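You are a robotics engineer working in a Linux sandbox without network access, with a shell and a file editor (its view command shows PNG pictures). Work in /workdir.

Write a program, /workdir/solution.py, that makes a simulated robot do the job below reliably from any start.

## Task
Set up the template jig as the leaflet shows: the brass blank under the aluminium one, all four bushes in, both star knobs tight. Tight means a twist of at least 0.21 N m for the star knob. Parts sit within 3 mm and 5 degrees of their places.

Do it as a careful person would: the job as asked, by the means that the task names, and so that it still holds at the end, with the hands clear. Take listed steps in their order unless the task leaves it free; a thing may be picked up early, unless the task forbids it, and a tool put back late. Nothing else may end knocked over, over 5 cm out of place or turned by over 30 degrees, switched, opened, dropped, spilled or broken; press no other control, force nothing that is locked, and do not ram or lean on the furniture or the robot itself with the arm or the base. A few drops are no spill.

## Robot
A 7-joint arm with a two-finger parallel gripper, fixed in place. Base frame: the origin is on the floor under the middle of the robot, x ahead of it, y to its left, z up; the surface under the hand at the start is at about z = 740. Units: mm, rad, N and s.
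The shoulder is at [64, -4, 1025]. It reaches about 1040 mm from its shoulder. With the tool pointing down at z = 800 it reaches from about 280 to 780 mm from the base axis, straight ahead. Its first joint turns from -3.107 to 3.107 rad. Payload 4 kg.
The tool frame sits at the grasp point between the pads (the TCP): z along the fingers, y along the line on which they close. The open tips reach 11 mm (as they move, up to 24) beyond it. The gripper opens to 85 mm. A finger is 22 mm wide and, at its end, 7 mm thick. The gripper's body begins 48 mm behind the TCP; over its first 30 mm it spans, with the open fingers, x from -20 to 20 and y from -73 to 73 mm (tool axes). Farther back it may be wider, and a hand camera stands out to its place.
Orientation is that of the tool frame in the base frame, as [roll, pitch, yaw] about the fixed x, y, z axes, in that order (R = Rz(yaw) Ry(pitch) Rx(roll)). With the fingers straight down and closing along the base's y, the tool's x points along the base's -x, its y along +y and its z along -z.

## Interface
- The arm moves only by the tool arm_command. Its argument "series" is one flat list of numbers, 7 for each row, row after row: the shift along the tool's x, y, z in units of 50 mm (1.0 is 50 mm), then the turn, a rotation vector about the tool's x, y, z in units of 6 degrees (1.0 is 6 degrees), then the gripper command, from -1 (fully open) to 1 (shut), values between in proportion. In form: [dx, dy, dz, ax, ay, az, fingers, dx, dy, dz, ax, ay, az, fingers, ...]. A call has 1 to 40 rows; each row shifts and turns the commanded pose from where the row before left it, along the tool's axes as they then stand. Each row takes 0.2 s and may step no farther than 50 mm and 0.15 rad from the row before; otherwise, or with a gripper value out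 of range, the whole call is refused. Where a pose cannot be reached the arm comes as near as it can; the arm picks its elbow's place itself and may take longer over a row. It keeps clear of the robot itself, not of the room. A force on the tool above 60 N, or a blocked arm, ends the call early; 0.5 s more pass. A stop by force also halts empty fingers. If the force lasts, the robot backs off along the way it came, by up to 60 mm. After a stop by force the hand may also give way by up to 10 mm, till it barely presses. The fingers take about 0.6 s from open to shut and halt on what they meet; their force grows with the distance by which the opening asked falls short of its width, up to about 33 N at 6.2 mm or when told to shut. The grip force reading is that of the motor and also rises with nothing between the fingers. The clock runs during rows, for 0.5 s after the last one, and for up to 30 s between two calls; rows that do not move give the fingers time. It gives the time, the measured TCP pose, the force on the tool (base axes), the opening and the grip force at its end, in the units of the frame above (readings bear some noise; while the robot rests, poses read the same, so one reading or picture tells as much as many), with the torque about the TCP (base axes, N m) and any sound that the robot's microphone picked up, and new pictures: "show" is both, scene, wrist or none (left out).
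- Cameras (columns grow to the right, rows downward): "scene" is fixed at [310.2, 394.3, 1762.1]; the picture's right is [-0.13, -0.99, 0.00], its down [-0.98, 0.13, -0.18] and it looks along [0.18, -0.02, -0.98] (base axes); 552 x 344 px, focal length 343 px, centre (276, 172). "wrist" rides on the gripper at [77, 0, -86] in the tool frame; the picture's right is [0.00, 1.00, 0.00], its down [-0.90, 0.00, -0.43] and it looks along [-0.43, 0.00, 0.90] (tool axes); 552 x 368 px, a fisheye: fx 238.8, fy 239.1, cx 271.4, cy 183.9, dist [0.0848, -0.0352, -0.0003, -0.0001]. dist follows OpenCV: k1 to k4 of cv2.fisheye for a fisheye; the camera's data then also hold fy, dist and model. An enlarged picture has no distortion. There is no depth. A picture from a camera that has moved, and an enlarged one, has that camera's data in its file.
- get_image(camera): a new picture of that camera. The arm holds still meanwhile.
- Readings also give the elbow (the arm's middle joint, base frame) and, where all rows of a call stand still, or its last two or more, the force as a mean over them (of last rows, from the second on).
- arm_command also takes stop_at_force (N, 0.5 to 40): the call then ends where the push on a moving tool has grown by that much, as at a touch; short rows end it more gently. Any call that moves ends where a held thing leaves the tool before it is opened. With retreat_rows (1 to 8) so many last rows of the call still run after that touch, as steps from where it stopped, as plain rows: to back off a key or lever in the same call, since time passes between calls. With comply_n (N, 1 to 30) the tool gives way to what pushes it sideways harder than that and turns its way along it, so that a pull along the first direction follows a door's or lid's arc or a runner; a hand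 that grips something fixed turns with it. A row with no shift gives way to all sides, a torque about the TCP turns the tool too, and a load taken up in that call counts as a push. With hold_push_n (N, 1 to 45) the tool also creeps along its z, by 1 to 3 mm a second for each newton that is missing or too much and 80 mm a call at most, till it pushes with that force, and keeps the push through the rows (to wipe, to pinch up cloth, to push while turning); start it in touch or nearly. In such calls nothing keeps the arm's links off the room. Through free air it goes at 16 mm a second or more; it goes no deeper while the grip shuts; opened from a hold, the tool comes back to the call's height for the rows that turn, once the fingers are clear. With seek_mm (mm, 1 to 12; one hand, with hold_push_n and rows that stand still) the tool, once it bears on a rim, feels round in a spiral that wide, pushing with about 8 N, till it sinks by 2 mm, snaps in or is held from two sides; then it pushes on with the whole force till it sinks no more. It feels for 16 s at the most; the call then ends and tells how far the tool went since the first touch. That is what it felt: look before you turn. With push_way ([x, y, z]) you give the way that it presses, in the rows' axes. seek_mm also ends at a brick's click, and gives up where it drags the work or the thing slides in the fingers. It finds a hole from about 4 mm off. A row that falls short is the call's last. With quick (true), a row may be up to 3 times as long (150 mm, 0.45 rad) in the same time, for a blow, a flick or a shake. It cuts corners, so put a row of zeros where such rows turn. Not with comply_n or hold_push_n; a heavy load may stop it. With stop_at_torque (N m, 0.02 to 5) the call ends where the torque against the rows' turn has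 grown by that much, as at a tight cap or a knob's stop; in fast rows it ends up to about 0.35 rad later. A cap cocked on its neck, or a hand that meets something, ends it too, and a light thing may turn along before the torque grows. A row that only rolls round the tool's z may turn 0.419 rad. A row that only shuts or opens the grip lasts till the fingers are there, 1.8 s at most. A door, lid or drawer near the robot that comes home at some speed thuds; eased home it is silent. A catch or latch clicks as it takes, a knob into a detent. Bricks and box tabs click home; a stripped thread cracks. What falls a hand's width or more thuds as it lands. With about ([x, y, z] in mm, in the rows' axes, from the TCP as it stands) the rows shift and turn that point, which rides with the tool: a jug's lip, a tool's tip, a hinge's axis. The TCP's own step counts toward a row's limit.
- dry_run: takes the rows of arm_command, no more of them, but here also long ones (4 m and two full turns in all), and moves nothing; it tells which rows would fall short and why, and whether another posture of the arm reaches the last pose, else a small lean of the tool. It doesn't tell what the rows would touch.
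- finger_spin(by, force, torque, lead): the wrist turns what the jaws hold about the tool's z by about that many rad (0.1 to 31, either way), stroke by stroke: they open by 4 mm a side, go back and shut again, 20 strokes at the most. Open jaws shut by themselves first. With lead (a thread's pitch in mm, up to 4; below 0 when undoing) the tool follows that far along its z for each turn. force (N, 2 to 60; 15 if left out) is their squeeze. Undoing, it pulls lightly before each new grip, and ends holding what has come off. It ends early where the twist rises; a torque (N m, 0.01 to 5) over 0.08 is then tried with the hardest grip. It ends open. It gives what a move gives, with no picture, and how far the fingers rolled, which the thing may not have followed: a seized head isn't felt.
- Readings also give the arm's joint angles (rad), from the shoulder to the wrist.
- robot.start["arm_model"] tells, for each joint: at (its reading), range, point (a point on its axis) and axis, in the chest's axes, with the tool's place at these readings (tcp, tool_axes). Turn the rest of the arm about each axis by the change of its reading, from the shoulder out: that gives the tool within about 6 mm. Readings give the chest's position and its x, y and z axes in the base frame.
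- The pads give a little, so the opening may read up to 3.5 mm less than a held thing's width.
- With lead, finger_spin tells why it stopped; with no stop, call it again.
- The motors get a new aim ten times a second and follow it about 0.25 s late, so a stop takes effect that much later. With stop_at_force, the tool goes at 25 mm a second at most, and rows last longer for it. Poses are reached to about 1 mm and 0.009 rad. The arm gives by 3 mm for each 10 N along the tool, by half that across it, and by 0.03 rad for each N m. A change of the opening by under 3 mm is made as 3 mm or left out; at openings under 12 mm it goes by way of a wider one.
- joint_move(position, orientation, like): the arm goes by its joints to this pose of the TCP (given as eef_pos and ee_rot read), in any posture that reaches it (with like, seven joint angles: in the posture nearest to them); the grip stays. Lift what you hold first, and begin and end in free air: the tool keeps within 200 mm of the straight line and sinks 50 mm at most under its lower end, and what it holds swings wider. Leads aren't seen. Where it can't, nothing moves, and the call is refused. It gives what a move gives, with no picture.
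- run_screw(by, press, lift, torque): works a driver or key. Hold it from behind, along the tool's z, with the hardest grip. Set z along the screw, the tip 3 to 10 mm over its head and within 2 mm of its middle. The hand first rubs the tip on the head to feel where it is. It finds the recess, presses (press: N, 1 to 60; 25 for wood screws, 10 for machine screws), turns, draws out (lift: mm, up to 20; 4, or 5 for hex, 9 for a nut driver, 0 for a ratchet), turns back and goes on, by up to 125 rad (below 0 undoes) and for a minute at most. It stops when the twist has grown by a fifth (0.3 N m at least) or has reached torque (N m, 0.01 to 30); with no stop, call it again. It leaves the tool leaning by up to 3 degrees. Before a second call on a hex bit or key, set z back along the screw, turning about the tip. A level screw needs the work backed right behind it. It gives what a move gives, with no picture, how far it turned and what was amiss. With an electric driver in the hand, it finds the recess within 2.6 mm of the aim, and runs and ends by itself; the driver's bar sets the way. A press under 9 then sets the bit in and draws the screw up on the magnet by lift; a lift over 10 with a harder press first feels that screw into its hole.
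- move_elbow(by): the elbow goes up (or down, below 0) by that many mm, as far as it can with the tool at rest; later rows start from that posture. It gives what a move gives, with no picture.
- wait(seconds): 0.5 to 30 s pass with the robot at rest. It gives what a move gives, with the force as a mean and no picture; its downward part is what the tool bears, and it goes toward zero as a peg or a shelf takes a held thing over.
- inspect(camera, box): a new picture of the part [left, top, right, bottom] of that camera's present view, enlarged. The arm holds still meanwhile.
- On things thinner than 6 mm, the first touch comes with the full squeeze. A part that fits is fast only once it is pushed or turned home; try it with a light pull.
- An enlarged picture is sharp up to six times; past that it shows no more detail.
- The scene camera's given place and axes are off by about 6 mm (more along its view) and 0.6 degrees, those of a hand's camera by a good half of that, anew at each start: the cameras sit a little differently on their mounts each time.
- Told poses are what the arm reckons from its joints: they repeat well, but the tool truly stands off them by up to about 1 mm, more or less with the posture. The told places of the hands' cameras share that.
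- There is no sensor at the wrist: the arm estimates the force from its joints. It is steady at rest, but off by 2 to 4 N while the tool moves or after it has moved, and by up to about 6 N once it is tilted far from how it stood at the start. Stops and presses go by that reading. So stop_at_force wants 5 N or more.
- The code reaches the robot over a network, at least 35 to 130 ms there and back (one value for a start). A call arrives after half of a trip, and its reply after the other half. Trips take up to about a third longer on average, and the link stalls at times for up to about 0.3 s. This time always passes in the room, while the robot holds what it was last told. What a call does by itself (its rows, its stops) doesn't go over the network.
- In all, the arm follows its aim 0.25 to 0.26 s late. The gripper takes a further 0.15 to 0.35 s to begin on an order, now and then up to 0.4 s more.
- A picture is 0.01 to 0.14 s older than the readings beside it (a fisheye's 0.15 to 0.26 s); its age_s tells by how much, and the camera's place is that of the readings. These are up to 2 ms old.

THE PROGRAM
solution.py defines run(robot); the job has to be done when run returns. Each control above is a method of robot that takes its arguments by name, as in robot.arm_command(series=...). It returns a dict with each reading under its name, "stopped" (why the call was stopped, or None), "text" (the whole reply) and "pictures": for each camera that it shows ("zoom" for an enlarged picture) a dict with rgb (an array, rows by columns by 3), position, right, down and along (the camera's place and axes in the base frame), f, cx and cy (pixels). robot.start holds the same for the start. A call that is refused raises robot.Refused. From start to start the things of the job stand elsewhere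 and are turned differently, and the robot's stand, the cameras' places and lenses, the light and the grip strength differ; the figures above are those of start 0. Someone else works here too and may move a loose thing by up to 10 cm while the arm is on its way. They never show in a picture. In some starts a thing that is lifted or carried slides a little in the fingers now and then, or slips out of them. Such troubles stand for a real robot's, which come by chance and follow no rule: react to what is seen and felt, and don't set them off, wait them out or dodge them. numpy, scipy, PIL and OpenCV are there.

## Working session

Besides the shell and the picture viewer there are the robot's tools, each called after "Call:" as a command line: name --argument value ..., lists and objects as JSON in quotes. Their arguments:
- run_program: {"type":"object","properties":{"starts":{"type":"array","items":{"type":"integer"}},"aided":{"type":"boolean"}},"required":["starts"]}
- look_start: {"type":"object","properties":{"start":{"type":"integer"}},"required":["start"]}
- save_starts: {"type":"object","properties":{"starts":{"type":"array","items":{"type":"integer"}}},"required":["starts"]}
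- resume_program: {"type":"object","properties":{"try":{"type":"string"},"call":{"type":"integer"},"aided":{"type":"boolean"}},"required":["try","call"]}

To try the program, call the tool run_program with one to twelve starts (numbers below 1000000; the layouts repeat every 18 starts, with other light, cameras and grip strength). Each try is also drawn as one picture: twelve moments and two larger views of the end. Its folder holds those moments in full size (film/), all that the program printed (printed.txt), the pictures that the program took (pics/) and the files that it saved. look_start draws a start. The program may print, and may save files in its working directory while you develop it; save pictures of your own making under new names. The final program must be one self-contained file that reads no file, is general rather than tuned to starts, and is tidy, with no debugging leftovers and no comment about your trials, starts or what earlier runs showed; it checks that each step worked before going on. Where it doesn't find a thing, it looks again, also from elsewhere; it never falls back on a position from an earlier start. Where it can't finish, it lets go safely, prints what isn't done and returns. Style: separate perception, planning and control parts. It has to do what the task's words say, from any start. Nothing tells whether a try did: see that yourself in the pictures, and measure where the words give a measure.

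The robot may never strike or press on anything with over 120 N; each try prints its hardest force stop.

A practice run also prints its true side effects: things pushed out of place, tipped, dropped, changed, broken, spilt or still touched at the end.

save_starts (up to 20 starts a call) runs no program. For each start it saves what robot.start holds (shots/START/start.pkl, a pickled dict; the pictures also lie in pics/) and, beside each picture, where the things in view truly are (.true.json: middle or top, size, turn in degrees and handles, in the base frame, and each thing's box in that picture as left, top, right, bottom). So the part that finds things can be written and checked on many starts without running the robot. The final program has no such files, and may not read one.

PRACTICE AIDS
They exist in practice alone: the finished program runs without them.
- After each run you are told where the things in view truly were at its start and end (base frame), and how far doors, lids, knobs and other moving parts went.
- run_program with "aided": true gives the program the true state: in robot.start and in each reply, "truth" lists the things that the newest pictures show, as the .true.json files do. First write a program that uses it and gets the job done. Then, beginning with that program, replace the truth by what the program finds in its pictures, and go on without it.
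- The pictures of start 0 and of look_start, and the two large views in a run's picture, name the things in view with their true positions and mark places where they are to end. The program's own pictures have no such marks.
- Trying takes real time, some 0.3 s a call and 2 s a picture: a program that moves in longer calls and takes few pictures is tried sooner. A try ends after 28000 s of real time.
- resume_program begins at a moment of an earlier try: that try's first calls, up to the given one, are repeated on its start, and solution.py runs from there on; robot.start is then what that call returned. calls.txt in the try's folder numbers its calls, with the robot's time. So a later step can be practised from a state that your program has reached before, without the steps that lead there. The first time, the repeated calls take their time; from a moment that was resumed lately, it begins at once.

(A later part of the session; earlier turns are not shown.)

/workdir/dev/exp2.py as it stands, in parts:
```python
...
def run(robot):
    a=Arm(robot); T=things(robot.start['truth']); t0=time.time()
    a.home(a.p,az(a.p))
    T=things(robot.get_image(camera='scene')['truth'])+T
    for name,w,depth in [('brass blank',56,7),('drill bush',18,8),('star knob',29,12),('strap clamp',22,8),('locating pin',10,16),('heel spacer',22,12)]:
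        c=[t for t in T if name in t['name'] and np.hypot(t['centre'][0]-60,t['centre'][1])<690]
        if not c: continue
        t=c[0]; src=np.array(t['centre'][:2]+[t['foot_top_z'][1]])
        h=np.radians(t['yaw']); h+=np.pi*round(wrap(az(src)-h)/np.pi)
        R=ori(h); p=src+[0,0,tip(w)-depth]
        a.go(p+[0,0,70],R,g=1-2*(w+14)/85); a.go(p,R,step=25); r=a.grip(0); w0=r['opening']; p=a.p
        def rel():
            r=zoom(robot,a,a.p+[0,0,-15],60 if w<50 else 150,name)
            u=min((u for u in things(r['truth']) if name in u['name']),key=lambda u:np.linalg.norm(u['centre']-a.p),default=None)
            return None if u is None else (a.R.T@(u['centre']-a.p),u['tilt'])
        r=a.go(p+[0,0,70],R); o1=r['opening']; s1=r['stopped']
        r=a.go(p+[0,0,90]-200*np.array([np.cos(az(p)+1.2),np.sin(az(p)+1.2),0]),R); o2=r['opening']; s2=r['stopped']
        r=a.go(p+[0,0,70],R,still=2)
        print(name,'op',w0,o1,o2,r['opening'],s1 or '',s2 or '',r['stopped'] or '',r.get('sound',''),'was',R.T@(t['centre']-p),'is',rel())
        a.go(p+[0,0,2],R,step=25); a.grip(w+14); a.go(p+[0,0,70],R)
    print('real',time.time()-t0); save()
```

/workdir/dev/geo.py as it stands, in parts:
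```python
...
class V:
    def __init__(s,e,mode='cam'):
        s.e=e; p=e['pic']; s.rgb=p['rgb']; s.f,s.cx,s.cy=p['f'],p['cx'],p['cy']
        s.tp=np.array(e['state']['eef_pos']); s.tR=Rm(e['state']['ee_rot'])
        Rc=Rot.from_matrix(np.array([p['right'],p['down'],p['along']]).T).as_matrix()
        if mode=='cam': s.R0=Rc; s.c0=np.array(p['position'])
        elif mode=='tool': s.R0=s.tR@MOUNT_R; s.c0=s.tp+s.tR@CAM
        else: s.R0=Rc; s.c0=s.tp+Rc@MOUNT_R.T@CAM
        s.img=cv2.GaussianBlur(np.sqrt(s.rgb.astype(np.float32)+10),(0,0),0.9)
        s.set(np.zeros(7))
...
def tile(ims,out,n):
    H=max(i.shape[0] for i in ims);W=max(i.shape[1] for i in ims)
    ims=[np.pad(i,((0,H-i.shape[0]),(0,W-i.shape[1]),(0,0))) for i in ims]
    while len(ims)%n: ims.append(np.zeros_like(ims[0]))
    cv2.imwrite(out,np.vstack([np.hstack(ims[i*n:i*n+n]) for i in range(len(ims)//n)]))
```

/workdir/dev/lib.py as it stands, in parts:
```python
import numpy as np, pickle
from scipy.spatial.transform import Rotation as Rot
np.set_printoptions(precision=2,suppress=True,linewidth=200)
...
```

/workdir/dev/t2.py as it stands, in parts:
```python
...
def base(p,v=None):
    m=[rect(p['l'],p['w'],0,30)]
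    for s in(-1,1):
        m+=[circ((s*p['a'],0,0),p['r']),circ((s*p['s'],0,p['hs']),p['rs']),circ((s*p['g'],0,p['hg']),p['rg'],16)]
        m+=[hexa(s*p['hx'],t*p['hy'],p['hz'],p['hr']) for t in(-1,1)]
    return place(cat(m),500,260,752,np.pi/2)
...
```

```bash
mkdir -p /workdir/src; cd /workdir/src; cat > 1_models.py <<'E'
"""Sets up the template jig as its leaflet shows.

  geometry    poses, and the solids that everything is built from
  models      the parts of the kit, their seats on the base, and the hand
  perception  finds parts by their edges in the pictures, and maps the bench
  planning    chooses grasps, viewpoints and routes that are in reach and clear
  control     moves the arm, and checks each step of the job

Units are mm, rad and N. A pose is a 4 x 4 matrix, in the robot's base frame unless told otherwise.
"""
from dataclasses import dataclass
from functools import cached_property, lru_cache
from itertools import product

import cv2
import numpy as np
from numpy.linalg import inv, norm
from scipy.spatial.transform import Rotation


class Setback(Exception):
    """A step did not work, but may if it is tried afresh."""


class Unfinished(Exception):
    """The job cannot go on."""


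# ======================================================================================== geometry

UP = np.array([0.0, 0.0, 1.0])


def pose(at=(0, 0, 0), turn=(0, 0, 0)):
    """The pose at a point, turned by a rotation vector."""
    matrix = np.eye(4)
    matrix[:3, :3] = cv2.Rodrigues(np.array(turn, float))[0]
    matrix[:3, 3] = at
    return matrix


def rolled(angle):
    return pose(turn=(angle, 0, 0))


def pitched(angle):
    return pose(turn=(0, angle, 0))


def yawed(angle):
    return pose(turn=(0, 0, angle))


def raised(poses, height):
    return pose((0, 0, height)) @ poses


def carry(poses, points):
    """Points of a frame as seen from outside it; takes one pose or a stack of them."""
    moved = np.asarray(points) @ poses[..., :3, :3].swapaxes(-1, -2)
    return moved + (poses[:3, 3] if poses.ndim == 2 else poses[:, None, :3, 3])


def turn_of(matrix):
    return Rotation.from_matrix(matrix[..., :3, :3]).as_rotvec()


def nudged(start, by, axes):
    """A pose shifted and turned by six numbers, along and about the axes of another frame."""
    return axes @ pose(by[:3], by[3:6]) @ inv(axes) @ start


def wrap(angle):
    return (angle + np.pi) % (2 * np.pi) - np.pi


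class Prism:
    """An upright block with rounded corners, given by its half sizes."""
    SKIN = 0.15  # a line of sight may graze it this deeply

    def __init__(self, half_x, half_y, low, high, corner=0.0, x=0.0, y=0.0):
        self.half = np.array([half_x, half_y, (high - low) / 2])
        self.centre = np.array([x, y, (low + high) / 2])
        self.low, self.high, self.corner = low, high, corner

    def distance(self, xy):
        """How far points, given from the centre, lie outside the outline."""
        over = np.abs(xy) - self.half[:2] + self.corner
        return norm(np.maximum(over, 0), axis=-1) + np.minimum(over.max(-1), 0) - self.corner

    def contour(self, angles):
        ways = np.stack([np.cos(angles), np.sin(angles)], 1)
        return np.sign(ways) * (self.half[:2] - self.corner) + self.corner * ways

    def rim(self, z, spacing=None):
        """Points and tangents spread evenly round the outline, at a height."""
        loop = self.contour((np.arange(241) + 0.5) * np.pi / 120)
        run = np.r_[0, np.cumsum(norm(np.diff(loop, axis=0), axis=1))]
        count = int(np.ceil(run[-1] / spacing if spacing else 5 * np.sqrt(run[-1])))

        def along(offset):
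            at = ((np.arange(count) + 0.5) * run[-1] / count + offset) % run[-1]
            return np.stack([np.interp(at, run, loop[:, 0]) + self.centre[0],
                             np.interp(at, run, loop[:, 1]) + self.centre[1], np.full(count, z)], 1)

        tangents = along(0.2) - along(-0.2)
        return along(0), tangents / norm(tangents, axis=1, keepdims=True)

    def flanks(self, eye):
        """Points on the two lines where a cylinder's side turns away from the eye."""
        away = eye[:2] - self.centre[:2]
        if self.corner < self.half[0] or norm(away) <= self.corner:
            return np.zeros((0, 3))
        angles = np.arctan2(away[1], away[0]) + np.array([-1, 1]) * np.arccos(self.corner / norm(away))
        heights = np.arange(self.low + 1.5, self.high - 1, 2.0)
        feet = self.contour(angles) + self.centre[:2]
        return np.array([[*foot, z] for foot in feet for z in heights]).reshape(-1, 3)

    def hides(self, points, eye):
        """Whether the block lies between each point and the eye."""
        start, way = points - self.centre, eye - points + 1e-9
        first, second = (self.SKIN - self.half - start) / way, (self.half - self.SKIN - start) / way
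        enter = np.maximum(np.minimum(first, second).max(1), 0)
        leave = np.minimum(np.maximum(first, second).min(1), 1)
        hidden = enter < leave
        if hidden.any():
            steps = np.linspace(enter[hidden], leave[hidden], 9)[..., None]
            hidden[hidden] = self.distance(start[hidden, :2] + steps * way[hidden, :2]).min(0) < -self.SKIN
        return hidden

    def shell(self, spacing):
        """Points all over the block's sides and through the middle of its ends."""
        heights = np.linspace(self.low, self.high, int(np.ceil(2 * self.half[2] / spacing)) + 1)
        ends = [self.centre + [0, 0, side * self.half[2]] for side in (-1, 1)]
        corners = self.contour(np.pi * np.array([0.25, 0.75, 1.25, 1.75])) + self.centre[:2]
        return np.vstack([self.rim(z, spacing)[0] for z in heights] + ends
                         + [[*corner, z] for corner in corners for z in heights])


class Star(Prism):
    """An upright block with six lobes, from its radius along x and its radius along y."""

    def __init__(self, radius_x, radius_y, low, high, x=0.0, y=0.0):
        outer = max(radius_x, radius_y)
        super().__init__(outer, outer, low, high, 0.0, x, y)
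        self.mean, self.wave = (radius_x + radius_y) / 2, (radius_x - radius_y) / 2

    def radius(self, angles):
        return self.mean + self.wave * np.cos(6 * angles)

    def distance(self, xy):
        return norm(xy, axis=-1) - self.radius(np.arctan2(xy[..., 1], xy[..., 0]))

    def contour(self, angles):
        return self.radius(angles)[:, None] * np.stack([np.cos(angles), np.sin(angles)], 1)


def cylinder(radius, low, high, x=0.0, y=0.0):
    return Prism(radius, radius, low, high, radius, x, y)


# ========================================================================================== models

@dataclass(frozen=True)
class Grip:
    """A pair of opposite faces to hold a part by."""
    width: float
    low: float
    high: float
    half_length: float = 0.0  # nought where the pads meet a round side
    heading: float = 0.0      # of the tool's x about the part's z; the jaws close across it
    cost: float = 0.0


@dataclass(eq=False)
class Shape:
    """A kind of thing. Its frame lies in the middle of its underside, with z up as it is fitted."""
    name: str
    prisms: list          # the bulkiest comes first
    holes: tuple = ()
    colour: str = None
    turns: int = 1        # how many turns about z look alike
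    flips: bool = False   # whether it looks alike upside down
    tilts: tuple = ()     # the degrees by which it can lie toppled
    grips: tuple = ()
    drop: float = 0.0     # how far it may slide into its seat by its own weight

    @cached_property
    def height(self):
        return max(prism.high for prism in self.prisms)

    @cached_property
    def rims(self):
        rims = [block.rim(z) for block in (*self.prisms, *self.holes) for z in (block.low, block.high)]
        return np.vstack([points for points, _ in rims]), np.vstack([tangents for _, tangents in rims])

    @cached_property
    def radius(self):
        return norm(self.rims[0][:, :2], axis=1).max()

    @cached_property
    def shell(self):
        return np.vstack([prism.shell(8) for prism in self.prisms])

    @cached_property
    def symmetries(self):
        sides = [np.eye(4)] + [pose((0, 0, self.height), (np.pi, 0, 0))] * self.flips
        return np.array([side @ yawed(2 * np.pi * i / self.turns) for side in sides for i in range(self.turns)])

    def rest(self, tilt):
        """The pose in which it lies on the plane z = 0, tilted by some degrees, over the origin."""
        lying = rolled(np.radians(tilt)) @ pose((0, 0, -self.height / 2))
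        return raised(lying, -carry(lying, self.rims[0])[:, 2].min())

    def hides(self, points, eye):
        return np.any([prism.hides(points, eye) for prism in self.prisms], axis=0)

    def edges(self, eye):
        """Points and tangents of the edges that show from a point in the shape's frame."""
        flanks = np.vstack([prism.flanks(eye) for prism in self.prisms])
        points = np.vstack([self.rims[0], flanks])
        tangents = np.vstack([self.rims[1], np.tile(UP, (len(flanks), 1))])
        shown = ~self.hides(points, eye)
        return points[shown], tangents[shown]


@dataclass(eq=False)
class Thing:
    shape: Shape
    pose: np.ndarray
    score: float = 0.0  # the share of its edges that the pictures bear out

    @property
    def middle(self):
        return carry(self.pose, UP * self.shape.height / 2)

    @property
    def tilt(self):
        upness = np.clip(self.pose[2, 2], -1, 1)
        return np.arccos(abs(upness) if self.shape.flips else upness)

    @property
    def bottom(self):
        return carry(self.pose, self.shape.rims[0])[:, 2].min()

    def hides(self, points, eye):
        inward = inv(self.pose)
        return self.shape.hides(carry(inward, points), carry(inward, eye))


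ROUND = 24  # the turns in which a round part is offered to the planner
SIDES = (1, -1)
PIN_X, STUD_X, PEG_X, SOCKET_X = 53.0, 100.0, 126.0, 22.0
STUD_TOP, PEG_TOP, BATTEN_HEIGHT, PIN_FOOT = 62.7, 50.6, 12.0, 4.5


def plate(name, colour, thickness, bores=()):
    holes = [cylinder(radius, 0, thickness, side * x) for x, radius in ((PIN_X, 5.45), *bores) for side in SIDES]
    return Shape(name, [Prism(75, 28, 0, thickness, 4)], holes, colour, turns=2, flips=True,
                 grips=[Grip(56, 0, thickness, 45)], drop=7)


def bush(name, colour, head, shank, bore):
    return Shape(name, [cylinder(head, 8, 18), cylinder(shank, 0, 8)], [cylinder(bore, 0, 18)], colour,
                 turns=ROUND, tilts=(66, 90, 180), grips=[Grip(2 * head, 8, 18)], drop=3)


BASE = Shape(
    'base',
    [Prism(145, 45, 0, 16)]
    + [cylinder(radius, 16, top, side * x) for side in SIDES
       for x, radius, top in ((STUD_X, 4, STUD_TOP - 1), (STUD_X, 3, STUD_TOP),
                              (PEG_X, 3, PEG_TOP - 1.2), (PEG_X, 1.8, PEG_TOP))]
    + [Star(5.33, 6.0, 16, 16.8, x * 132.2, y * 33.1) for x, y in product(SIDES, SIDES)],
    [cylinder(5.25, PIN_FOOT, 16, side * PIN_X) for side in SIDES], turns=2)
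HOLDER = Shape('pin holder', [Prism(39, 15.5, 0, 20)], [cylinder(5.8, 4, 20, side * SOCKET_X) for side in SIDES],
               'wood', turns=2)
PIN = Shape('locating pin', [cylinder(5, 1.5, 43.5), cylinder(3.5, 0, 45)], turns=ROUND, flips=True,
            tilts=(90,), grips=[Grip(10, 21, 45)], drop=3)
BOARD = plate('backing board', 'wood', 6)
BRASS_BLANK = plate('brass blank', 'brass', 3)
ALUMINIUM_BLANK = plate('aluminium blank', 'silver', 3)
TEMPLATE = plate('drill template', 'red', 8, ((34, 6.85), (11, 5.0)))
LARGE_BUSH = bush('large bush', 'dark', 9.5, 6.5, 3.1)
SMALL_BUSH = bush('small bush', 'brass', 8.0, 4.7, 1.95)
SPACER = Shape('heel spacer', [cylinder(11, 0, 20)], [cylinder(3.4, 0, 20)], 'blue', turns=ROUND, flips=True,
               tilts=(90,), grips=[Grip(22, 0, 20)], drop=6)
CLAMP = Shape('strap clamp', [Prism(37, 11, 0, 10, 4)], [cylinder(4.73, 0, 10), cylinder(3.85, 0, 10, 26)], 'dark',
              flips=True, tilts=(90,), drop=4,
              grips=[Grip(22, 0, 10, 30), Grip(22, 0, 10, 30, np.pi), Grip(74, 0, 10, 7, np.pi / 2, 2),
                     Grip(74, 0, 10, 7, -np.pi / 2, 2)])
KNOB = Shape('star knob', [Star(16.3, 11.9, 17.5, 28.5), cylinder(8, 0, 17.5), cylinder(2, 28, 29)], (), 'dark',
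             turns=6, tilts=(69, 90, 180), drop=3,
             grips=[Grip(29.4, 17, 29, 8), Grip(32.6, 17, 29, 0, np.pi / 2, 3)])


@dataclass(frozen=True)
class Seat:
    """Where a part belongs, in the base's frame."""
    shape: Shape
    x: float
    z: float
    entry: float  # the height at which the part meets what guides it
    yaw: float = 0.0

    @property
    def pose(self):
        return pose((self.x, 0, self.z), (0, 0, self.yaw))


PIN_TOP = PIN_FOOT + PIN.height
KNOB_TRAVEL = 7.7  # from where a knob rests on the end of the thread down to the clamp
SEATS = (  # in the leaflet's order
    *(Seat(PIN, side * PIN_X, PIN_FOOT, 16) for side in SIDES),
    Seat(BOARD, 0, 16, PIN_TOP),
    Seat(BRASS_BLANK, 0, 22, PIN_TOP),
    Seat(ALUMINIUM_BLANK, 0, 25, PIN_TOP),
    Seat(TEMPLATE, 0, 28, PIN_TOP),
    *(Seat(SMALL_BUSH, side * 11, 28, 36) for side in SIDES),
    *(Seat(LARGE_BUSH, side * 34, 28, 36) for side in SIDES),
    *(Seat(SPACER, side * PEG_X, 16, PEG_TOP) for side in SIDES),
    *(Seat(CLAMP, side * STUD_X, 36, STUD_TOP, np.arccos(side)) for side in SIDES),
    *(Seat(KNOB, side * STUD_X, 46 + KNOB_TRAVEL, STUD_TOP) for side in SIDES),
)

FULL_OPENING = 85.0
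PAD_HALF = 11.0


def finger_tip(opening):
    """How far the fingers reach beyond the TCP: they swing on links, and so advance as they shut."""
    return np.sqrt(57.15 ** 2 - (opening / 2 - 5.1) ** 2) - 32.2


def finger_prisms(opening, play=0.0):
    """Pads, finger backs and knuckles in the tool frame, swept over some more opening on each side."""
    tip = finger_tip(opening)
    return [Prism(half_x, (thick + play) / 2, tip - back, tip - front, y=side * (opening + thick + play) / 2)
            for half_x, thick, front, back in ((PAD_HALF, 7, 0, 37), (9, 14, 7, 37), (20, 28, 37, 65))
            for side in SIDES]


PALM = Prism(20, 73, -100, -42)
WRIST = [cylinder(52, -360, -92),                 # the wrist itself
         Prism(26, 23, -130, -78, x=81),          # the camera
         Prism(32, 56, -170, -129, 20, x=60),     # the vision module
         Prism(16, 24, -135, -78, x=-43)]         # the cable box


def hand_at(tool, opening):
    """What the wrist camera sees of the hand."""
    return Thing(Shape('hand', finger_prisms(opening) + [PALM]), tool)
E
cat > 2_perception.py <<'E'


# ====================================================================================== perception

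FOUND = 0.5  # the score from which a thing counts as seen
ON_LEVEL = np.array([6, 6, 0.3, 0.002, 0.002, 0.1])  # how far off a thing may be that stands on a known level
ANYHOW = np.array([6, 6, 5, 0.2, 0.2, 0.2])
FINE = (1.2, 0.7, 0.4, 0.25)  # the distances, in mm, within which edges are matched, pass by pass


def camera_pose(picture):
    axes = np.stack([picture['right'], picture['down'], picture['along']], 1)
    return pose(picture['position'], turn_of(axes))


def lens(picture, points):
    """The pixels at which points of the camera's frame appear."""
    depth = np.maximum(points[..., 2:], 1.0)
    slope = points[..., :2] / depth
    if 'dist' in picture:
        spread = np.maximum(norm(slope, axis=-1, keepdims=True), 1e-9)
        angle = np.arctan(spread)
        slope = slope / spread * angle * np.polyval([*picture['dist'][::-1], 1], angle ** 2)
    return slope * [picture['f'], picture.get('fy', picture['f'])] + [picture['cx'], picture['cy']]


def sample(image, pixels):
    pixels = pixels.astype(np.float32)
    return cv2.remap(image, pixels[..., 0], pixels[..., 1], cv2.INTER_LINEAR)


def tint(rgb):
    """Redness, blueness and lightness on a log scale, where a colour cast is a mere offset."""
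    red, green, blue = np.moveaxis(np.log(rgb + 8.0), -1, 0)
    return np.stack([red - green, blue - green, green], -1)


class EdgeMap:
    """The edges of an image: their energy, and their direction as a doubled angle, which ignores polarity."""

    def __init__(self, rgb, valid=None):
        image = cv2.GaussianBlur(np.sqrt(rgb.astype(np.float32) + 10), (0, 0), 0.8)
        across, down = (cv2.Sobel(image, cv2.CV_32F, *order, scale=1 / 8) for order in ((1, 0), (0, 1)))
        self.tensor = np.stack([(across ** 2 - down ** 2).sum(2), (2 * across * down).sum(2),
                                (across ** 2 + down ** 2).sum(2)], -1)
        if valid is not None:
            self.tensor *= cv2.erode(valid.astype(np.uint8), np.ones((7, 7), np.uint8))[..., None]
        energy = self.tensor[..., 2]
        self.grain = 5 * float(np.median(energy[energy > 0])) + 1e-3 if energy.any() else 1.0
        around = (energy + cv2.GaussianBlur(energy, (0, 0), 2)) / 2 + self.grain
        self.field = self.tensor[..., :2] / around[..., None]


def doubled(normals):
    return np.stack([normals[:, 0] ** 2 - normals[:, 1] ** 2, 2 * normals[:, 0] * normals[:, 1]], 1)


class View:
    """A picture, with the pose of what carries the camera and the camera's mount on that."""

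    def __init__(self, picture, carrier, mount, blockers=()):
        self.picture, self.carrier, self.mount, self.blockers = picture, carrier, mount, list(blockers)
        self.rgb = picture['rgb']

    @property
    def camera(self):
        return self.carrier @ self.mount

    @property
    def eye(self):
        return self.camera[:3, 3]

    @cached_property
    def edge_map(self):
        return EdgeMap(self.rgb)

    def project(self, points):
        return lens(self.picture, carry(inv(self.camera), points))

    def scale(self, point):
        """Pixels to the mm at a point."""
        return self.picture['f'] / max(carry(inv(self.camera), point)[2], 50)

    def shows(self, points, others=()):
        pixels = self.project(points)
        shown = np.all((pixels > 3) & (pixels < np.array(self.rgb.shape[1::-1]) - 4), axis=1)
        for thing in (*self.blockers, *others):
            shown[shown] = ~thing.hides(points[shown], self.eye)
        return shown

    def from_above(self, frame, half, step):
        """The picture laid on a frame's xy plane, with y along the rows; and where that is valid."""
        line = np.arange(-half, half + step / 2, step)
        grid = carry(frame, np.stack(np.broadcast_arrays(line[None, :], line[:, None], 0.0), -1).reshape(-1, 3))
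        grid = grid.reshape(len(line), len(line), 3)
        blur = 0.35 * step * self.scale(frame[:3, 3])
        image = sample(cv2.GaussianBlur(self.rgb, (0, 0), blur) if blur > 0.6 else self.rgb, self.project(grid))
        coarse = grid[::4, ::4]
        valid = self.shows(coarse.reshape(-1, 3)).reshape(coarse.shape[:2]).astype(np.uint8)
        valid = cv2.erode(np.kron(valid, np.ones((4, 4), np.uint8)), np.ones((7, 7), np.uint8))
        return image, valid[:len(line), :len(line)] > 0

    def tint_of(self, thing):
        bulk = thing.shape.prisms[0]
        outline = self.project(carry(thing.pose, np.vstack([bulk.rim(z)[0] for z in (bulk.low, bulk.high)])))
        inside = np.zeros(self.rgb.shape[:2], np.uint8)
        cv2.fillConvexPoly(inside, cv2.convexHull(np.clip(outline, -5000, 5000).astype(np.int32)), 1)
        return np.median(tint(self.rgb[inside > 0]), axis=0) if inside.any() else np.full(3, np.nan)

    @cached_property
    def table_tint(self):
        """The table is the bluest of the large areas in view."""
        tints = tint(cv2.blur(self.rgb, (5, 5))[::4, ::4]).reshape(-1, 3)
        blueness = tints[:, 1] - tints[:, 0]
        return np.median(tints[np.abs(blueness - np.percentile(blueness, 85)) < 0.07], axis=0)


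class Trace:
    """The edges of a thing that a view should show."""

    def __init__(self, view, thing, others=()):
        points, tangents = thing.shape.edges(carry(inv(thing.pose), view.eye))
        shown = view.shows(carry(thing.pose, points), others)
        self.view, self.points, self.tangents = view, points[shown], tangents[shown]
        self.share = shown.mean()
        self.scale = view.scale(thing.middle)

    def pixels(self, seen_at):
        """The edge points' pixels, with the thing at a pose in the camera's frame."""
        return lens(self.view.picture, carry(seen_at, self.points))

    def normals(self, seen_at):
        way = lens(self.view.picture, carry(seen_at, self.points + 0.01 * self.tangents)) - self.pixels(seen_at)
        return way[:, ::-1] * [-1, 1] / np.maximum(norm(way, axis=1, keepdims=True), 1e-9)

    def best_shift(self, seen_at, reach):
        """The shift in the picture, of so many mm at the most, that lays the edges best on the picture's."""
        step = max(1.0, reach * self.scale / 20)
        line = np.arange(-20, 21) * step
        shifts = np.stack(np.meshgrid(line, line), -1).reshape(-1, 2)
        shifts = shifts[norm(shifts, axis=1) <= reach * self.scale]
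        field = cv2.GaussianBlur(self.view.edge_map.field, (0, 0), max(0.7 * step, 0.3 * self.scale))
        found = sample(field, self.pixels(seen_at)[:, None] + shifts)
        return shifts[np.argmax(np.einsum('psk,pk->s', found, doubled(self.normals(seen_at))))]

    def match(self, seen_at, within):
        """For each edge point: how far along its normal the picture's edge lies, and how surely."""
        width = max(within * self.scale, 0.9)
        offsets = np.arange(-np.ceil(5 * width), np.ceil(5 * width) + 1) / 2
        normals, edges = self.normals(seen_at), self.view.edge_map
        line = self.pixels(seen_at)[:, None] + offsets[:, None] * normals[:, None]
        sideways = normals[:, None, ::-1] * [-1, 1] * min(0.3 * self.scale, 2)
        tensor = sum(sample(edges.tensor, line + side * sideways) for side in (-1, 0, 1)) / 3
        lined_up = np.einsum('pok,pk->po', tensor[..., :2], doubled(normals))
        strength = cv2.GaussianBlur(np.sqrt(np.maximum(2 * lined_up - tensor[..., 2], 0)), (5, 1), 1.0)
        before, here, after = strength[:, :-2], strength[:, 1:-1], strength[:, 2:]
        places = offsets[1:-1] + 0.25 * (before - after) / np.minimum(before - 2 * here + after, -1e-9)
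        peaks = (here >= before) & (here > after)
        merit = peaks * here / (here + np.sqrt(edges.grain)) * np.exp(-0.5 * (places / width) ** 2)
        best = (np.arange(len(merit)), merit.argmax(1))
        return np.where(peaks, places, 0)[best], merit[best]


def align(traces, seen_at, spread, reach=0.0, passes=FINE):
    """Finds the numbers that lay the traces on their pictures, and the score there.

    seen_at(numbers, trace) gives the traced thing's pose in the camera's frame. The numbers are
    expected within about `spread` of nought, and the edges within `reach` of where they are drawn.
    """
    traces = [trace for trace in traces if len(trace.points) >= 12]
    numbers = np.zeros(len(spread))
    if not traces:
        return numbers, 0.0

    def improve(findings):
        stiffness, pull = np.eye(len(spread)), -numbers / spread
        for trace, (offsets, weights) in zip(traces, findings):
            pixels, normals = trace.pixels(seen_at(numbers, trace)), trace.normals(seen_at(numbers, trace))
            slopes = np.stack([((trace.pixels(seen_at(numbers + nudge, trace)) - pixels) * normals).sum(1)
                               for nudge in np.diag(spread) / 100], 1) * 100
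            weights = weights * 60 / max(len(offsets), 60) / max(0.12 * trace.scale, 0.4) ** 2
            stiffness += slopes.T @ (slopes * weights[:, None])
            pull += slopes.T @ (offsets * weights)
        return numbers + spread * np.linalg.solve(stiffness, pull)

    if reach:
        drawn = [seen_at(numbers, trace) for trace in traces]
        numbers = improve([(trace.normals(at) @ trace.best_shift(at, reach), np.ones(len(trace.points)))
                           for trace, at in zip(traces, drawn)])
    for within in np.repeat(passes, 2):
        numbers = improve([trace.match(seen_at(numbers, trace), within) for trace in traces])
    merits = [trace.match(seen_at(numbers, trace), 0.35)[1].mean() * min(1, 2.5 * trace.share) for trace in traces]
    return numbers, float(np.mean(merits))


def refine(views, thing, spread=ON_LEVEL, reach=0.0, others=(), axes=np.eye(4), passes=FINE):
    """The thing where the views show it. The spread is along and about the given axes, through its middle."""
    pivot = pose(thing.middle, turn_of(axes))
    numbers, score = align([Trace(view, thing, others) for view in views],
                           lambda by, trace: inv(trace.view.camera) @ nudged(thing.pose, by, pivot),
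                           np.asarray(spread, float), reach, passes)
    return Thing(thing.shape, nudged(thing.pose, numbers, pivot), score)


@lru_cache(maxsize=None)
def stencils(shape, tilt, step):
    """For each heading of a resting shape: its pose, and its edges from above for matching with an EdgeMap."""
    rest = shape.rest(tilt)
    points, tangents = shape.edges(carry(inv(rest), UP * 1e5))
    heights = carry(rest, points)[:, 2]
    level = carry(rest, shape.prisms[0].centre)[2]
    if tilt in (0, 180):
        level = max(level + shape.prisms[0].half[2], heights.max() if tilt else 0)
        near = np.abs(heights - level) < 2 if tilt == 0 else heights > 0.5
        points, tangents = points[near], tangents[near]
    extent = norm(carry(rest, points)[:, :2], axis=1).max()
    turns = shape.turns if tilt in (0, 180) else 1 + shape.flips * (shape.turns > 1)
    count = 1 if turns == ROUND else int(np.ceil(2 * np.pi / turns * extent / (2.5 * step)))
    half = int(extent / step) + 2
    made = []
    for heading in np.arange(count) * 2 * np.pi / turns / count:
        turned = yawed(heading) @ rest
        ways = (tangents @ turned[:3, :3].T)[:, :2]
        cells = np.rint(carry(turned, points)[:, :2] / step).astype(int) + half
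        stencil = np.zeros((2 * half + 1, 2 * half + 1, 2), np.float32)
        np.add.at(stencil, (cells[:, 1], cells[:, 0]), -doubled(ways) / len(points))
        made.append((turned, stencil))
    return level, half * step, made


def propose(view, shape, tilt, spot, radius, count, step=None):
    """The likeliest places of a shape that rests at the spot's height, within a square round the spot."""
    step = step or (1.0 if shape.radius < 40 else 2.0)
    level, margin, made = stencils(shape, tilt, step)
    radius = np.ceil(radius / step) * step
    field = EdgeMap(*view.from_above(pose(spot + UP * level), radius + margin, step)).field
    scores = np.array([cv2.matchTemplate(field, stencil, cv2.TM_CCORR) for _, stencil in made])
    best, found = scores.max(0), []
    for _ in range(count):
        row, column = np.unravel_index(best.argmax(), best.shape)
        place = pose(spot + [column * step - radius, row * step - radius, 0])
        found.append(Thing(shape, place @ made[scores[:, row, column].argmax()][0], float(best[row, column])))
        cv2.circle(best, (int(column), int(row)), int(shape.prisms[0].half[:2].min() / step), -1.0, -1)
    return found


def has_colour(view, thing):
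    """Whether a thing's colour, measured against the table's, suits its shape."""
    red, blue, light = view.tint_of(thing) - view.table_tint
    return {None: True,
            'wood': red > 0.3 and blue < -0.3 and red > -0.62 * blue,
            'brass': blue < -0.35 and red < -0.62 * blue,
            'red': red > 0.55 and red > -1.8 * blue,
            'silver': red < 0.35 and blue > -0.35,
            'dark': red < 0.35 and -0.35 < blue < 0.2 and light < 0.35,
            'blue': blue > 0.12}[thing.shape.colour]


def detect(view, shape, spot, radius, tilt=0, count=4, others=(), spread=ON_LEVEL):
    """The things of a shape that a view shows resting at the spot's height, round the spot."""
    guesses = [guess for guess in propose(view, shape, tilt, spot, radius, count)
               if guess.score > 0.2 and has_colour(view, guess)]
    found = [refine([view], guess, spread, 3 + 2 * bool(tilt), others) for guess in guesses]
    return [thing for thing in found if thing.score > FOUND]


def overlap(first, second):
    """Whether two sightings claim the same room."""
    def reaches_into(one, other):
        bulk = other.shape.prisms[0]
        inside = carry(inv(other.pose) @ one.pose, one.shape.prisms[0].centre) - bulk.centre
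        return bulk.distance(inside[:2]) < 3 and abs(inside[2]) < bulk.half[2] + 3
    return reaches_into(first, second) or reaches_into(second, first)


def distinct(sightings, known=()):
    """The best sighting of each thing, leaving out what is known already."""
    kept = []
    for thing in sorted(sightings, key=lambda thing: -thing.score):
        if not any(overlap(thing, other) for other in (*known, *kept)):
            kept.append(thing)
    return kept


def calibrate(views, base):
    """The wrist camera's true mount and the base's pose, from views of the base from many sides."""
    mount = views[0].mount
    loose = np.array([6, 6, 6, 0.008, 0.008, 0.02])
    seen = {view: inv(view.camera) @ refine([view], base, loose, 14, passes=(3, 2, *FINE)).pose for view in views}
    spread = np.array([8, 8, 8, 0.002, 0.002, 0.03, 4, 4, 4, 0.01, 0.01, 0.01])

    def placed(by):
        return base.pose @ pose(by[:3], by[3:6]), mount @ pose(by[6:9], by[9:])

    def misfit(by):
        at, mounted = placed(by)
        errors = [inv(at) @ view.carrier @ mounted @ seen[view] for view in views]
        return np.concatenate([np.r_[error[:3, 3], 100 * turn_of(error)] for error in errors] + [by / spread / 3])

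    start = least_squares(misfit, np.zeros(12), loss='soft_l1', f_scale=0.5, x_scale=spread).x

    def seen_at(by, trace):
        at, mounted = placed(start + by)
        return inv(trace.view.carrier @ mounted) @ at

    numbers, score = align([Trace(view, base) for view in views], seen_at, spread, passes=(1.0, 0.7, 0.5))
    at, mounted = placed(start + numbers)
    return mounted, Thing(BASE, pose(at[:3, 3], UP * np.arctan2(at[1, 0], at[0, 0])), score)


def disc(radius):
    return cv2.getStructuringElement(cv2.MORPH_ELLIPSE, (2 * radius + 1, 2 * radius + 1))


def grown(mask, cells):
    return cv2.distanceTransform((~mask).astype(np.uint8), cv2.DIST_L2, 5) <= cells


class BenchMap:
    """Where bare table has been seen, on a grid in the base's frame; y points away from the robot."""
    HALF, STEP = 640, 2

    def __init__(self, frame):
        self.frame = frame
        self.bare = np.zeros((2 * self.HALF // self.STEP + 1,) * 2, bool)

    def add(self, view):
        image, valid = view.from_above(self.frame, self.HALF, self.STEP)
        off = tint(cv2.blur(image, (3, 3))) - view.table_tint
        self.bare |= valid & (np.abs(off[..., 1] - off[..., 0]) < 0.17)

    @property
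    def table(self):
        """The one connected stretch of bare table."""
        solid = cv2.morphologyEx(self.bare.astype(np.uint8), cv2.MORPH_OPEN, disc(2))
        _, labels, stats, _ = cv2.connectedComponentsWithStats(solid)
        return labels == 1 + np.argmax(stats[1:, cv2.CC_STAT_AREA])

    @property
    def walls(self):
        """All that is too broad to be a part and may be tall: the walls, the leaflets, and what is unseen."""
        table = self.table
        low = ~grown(~grown(table, 55 / self.STEP), 55 / self.STEP) | table
        before_table = (np.cumsum(low, axis=0) == 0) & low.any(0)
        return grown(grown(~(low | before_table), 16 / self.STEP) & ~(table | before_table), 6 / self.STEP)

    def points(self, cells):
        """The points on the table at rows and columns of the grid."""
        return carry(self.frame, np.c_[cells[:, ::-1] * self.STEP - self.HALF, np.zeros(len(cells))])
E
sed -i 's/^from scipy.spatial.transform import Rotation/from scipy.optimize import least_squares\nfrom scipy.spatial.transform import Rotation/' 1_models.py
cat > ../dev/tp1.py <<'E'
import sys,pickle,time
exec(open('/workdir/src/1_models.py').read()+open('/workdir/src/2_perception.py').read())
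import json
np.set_printoptions(precision=2,suppress=True,linewidth=200)
for i in range(18):
    s=pickle.load(open(f'/workdir/shots/{i}/start.pkl','rb'))
    th={t['name']:t for t in json.load(open(f'/workdir/shots/{i}/pics/000_scene.true.json'))['things']}
    b=th['brown backing board']; c=np.array(b['centre'][:2])+( [-157,70] if b['centre'][1]>0 else [70,157])
    v=View(s['pictures']['scene'],camera_pose(s['pictures']['scene']),np.eye(4))
    t=time.time(); g=propose(v,BASE,0,np.array([60,0,740.]),800,4,3.0)
    out=[]
    for q in g:
        r=refine([v],q,[10,10,8,.002,.002,.05],6,passes=(4,3,2)); out.append(f"{q.score:.2f}/{r.score:.2f}@{norm(q.middle[:2]-c):.0f} {v.tint_of(q)-v.table_tint}")
    print(i,*out[:3],round(time.time()-t,1))
E
python3 ../dev/tp1.py
```

```text
0 0.51/0.36@21 [ 0.11 -0.09  0.17] 0.31/0.24@346 [ 0.13 -0.15  0.41] 0.28/0.21@310 [ 0.1  -0.1  -0.03] 2.8
1 0.99/0.62@24 [ 0.11 -0.08  0.14] 0.32/0.18@211 [ 0.11 -0.08  0.06] 0.32/0.25@287 [ 0.11 -0.09  0.  ] 2.5
2 1.03/0.61@6 [ 0.1  -0.08  0.11] 0.39/0.24@260 [ 0.11 -0.09 -0.09] 0.33/0.21@149 [ 0.11 -0.08  0.11] 2.5
3 0.82/0.61@11 [ 0.11 -0.08  0.07] 0.33/0.22@297 [ 0.13 -0.14  0.37] 0.31/0.24@268 [ 0.11 -0.09  0.06] 2.7
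4 0.85/0.65@10 [ 0.1  -0.08  0.18] 0.33/0.25@272 [ 0.11 -0.09  0.01] 0.31/0.20@158 [ 0.11 -0.08  0.18] 2.5
5 1.03/0.68@9 [ 0.11 -0.07  0.12] 0.37/0.27@263 [ 0.11 -0.08 -0.01] 0.33/0.22@179 [ 0.11 -0.08  0.14] 2.6
6 0.80/0.58@10 [ 0.1  -0.08  0.1 ] 0.38/0.24@256 [ 0.11 -0.1  -0.07] 0.28/0.18@145 [ 0.1  -0.08  0.08] 2.4
7 0.84/0.59@6 [ 0.1  -0.08  0.  ] 0.35/0.28@269 [ 0.11 -0.09 -0.01] 0.28/0.19@185 [ 0.1  -0.08  0.05] 2.5
8 0.88/0.60@12 [ 0.11 -0.08  0.13] 0.34/0.24@253 [ 0.11 -0.09 -0.11] 0.30/0.19@142 [ 0.11 -0.08  0.13] 2.5
9 1.04/0.69@21 [ 0.11 -0.08  0.19] 0.37/0.30@281 [ 0.11 -0.09 -0.01] 0.33/0.23@90 [ 0.11 -0.08  0.2 ] 2.4
10 0.96/0.68@4 [ 0.11 -0.09  0.1 ] 0.33/0.28@260 [ 0.11 -0.09 -0.07] 0.30/0.19@185 [ 0.1  -0.08  0.02] 2.4
11 0.92/0.62@7 [ 0.11 -0.08  0.13] 0.37/0.25@261 [ 0.11 -0.1  -0.06] 0.32/0.21@51 [ 0.1  -0.08  0.13] 2.3
12 1.01/0.64@8 [ 0.1  -0.07  0.15] 0.38/0.27@272 [ 0.11 -0.09 -0.05] 0.32/0.20@40 [ 0.1  -0.07  0.14] 2.4
13 0.89/0.63@6 [ 0.1  -0.08  0.15] 0.32/0.21@155 [ 0.1  -0.08  0.18] 0.32/0.26@266 [ 0.1  -0.09  0.05] 2.0
14 0.80/0.53@10 [ 0.11 -0.08  0.05] 0.31/0.22@40 [ 0.11 -0.08  0.04] 0.25/0.19@317 [ 0.13 -0.13  0.44] 2.9
15 0.98/0.64@15 [ 0.1  -0.08  0.06] 0.34/0.26@263 [ 0.11 -0.1  -0.09] 0.32/0.20@153 [ 0.11 -0.08  0.04] 2.4
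16 0.99/0.67@5 [ 0.1  -0.08  0.2 ] 0.38/0.29@257 [ 0.12 -0.1  -0.05] 0.34/0.22@149 [ 0.11 -0.08  0.2 ] 2.5
17 0.86/0.58@3 [ 0.11 -0.08 -0.1 ] 0.34/0.25@263 [ 0.11 -0.09 -0.02] 0.30/0.17@179 [ 0.12 -0.09 -0.05] 2.3
```

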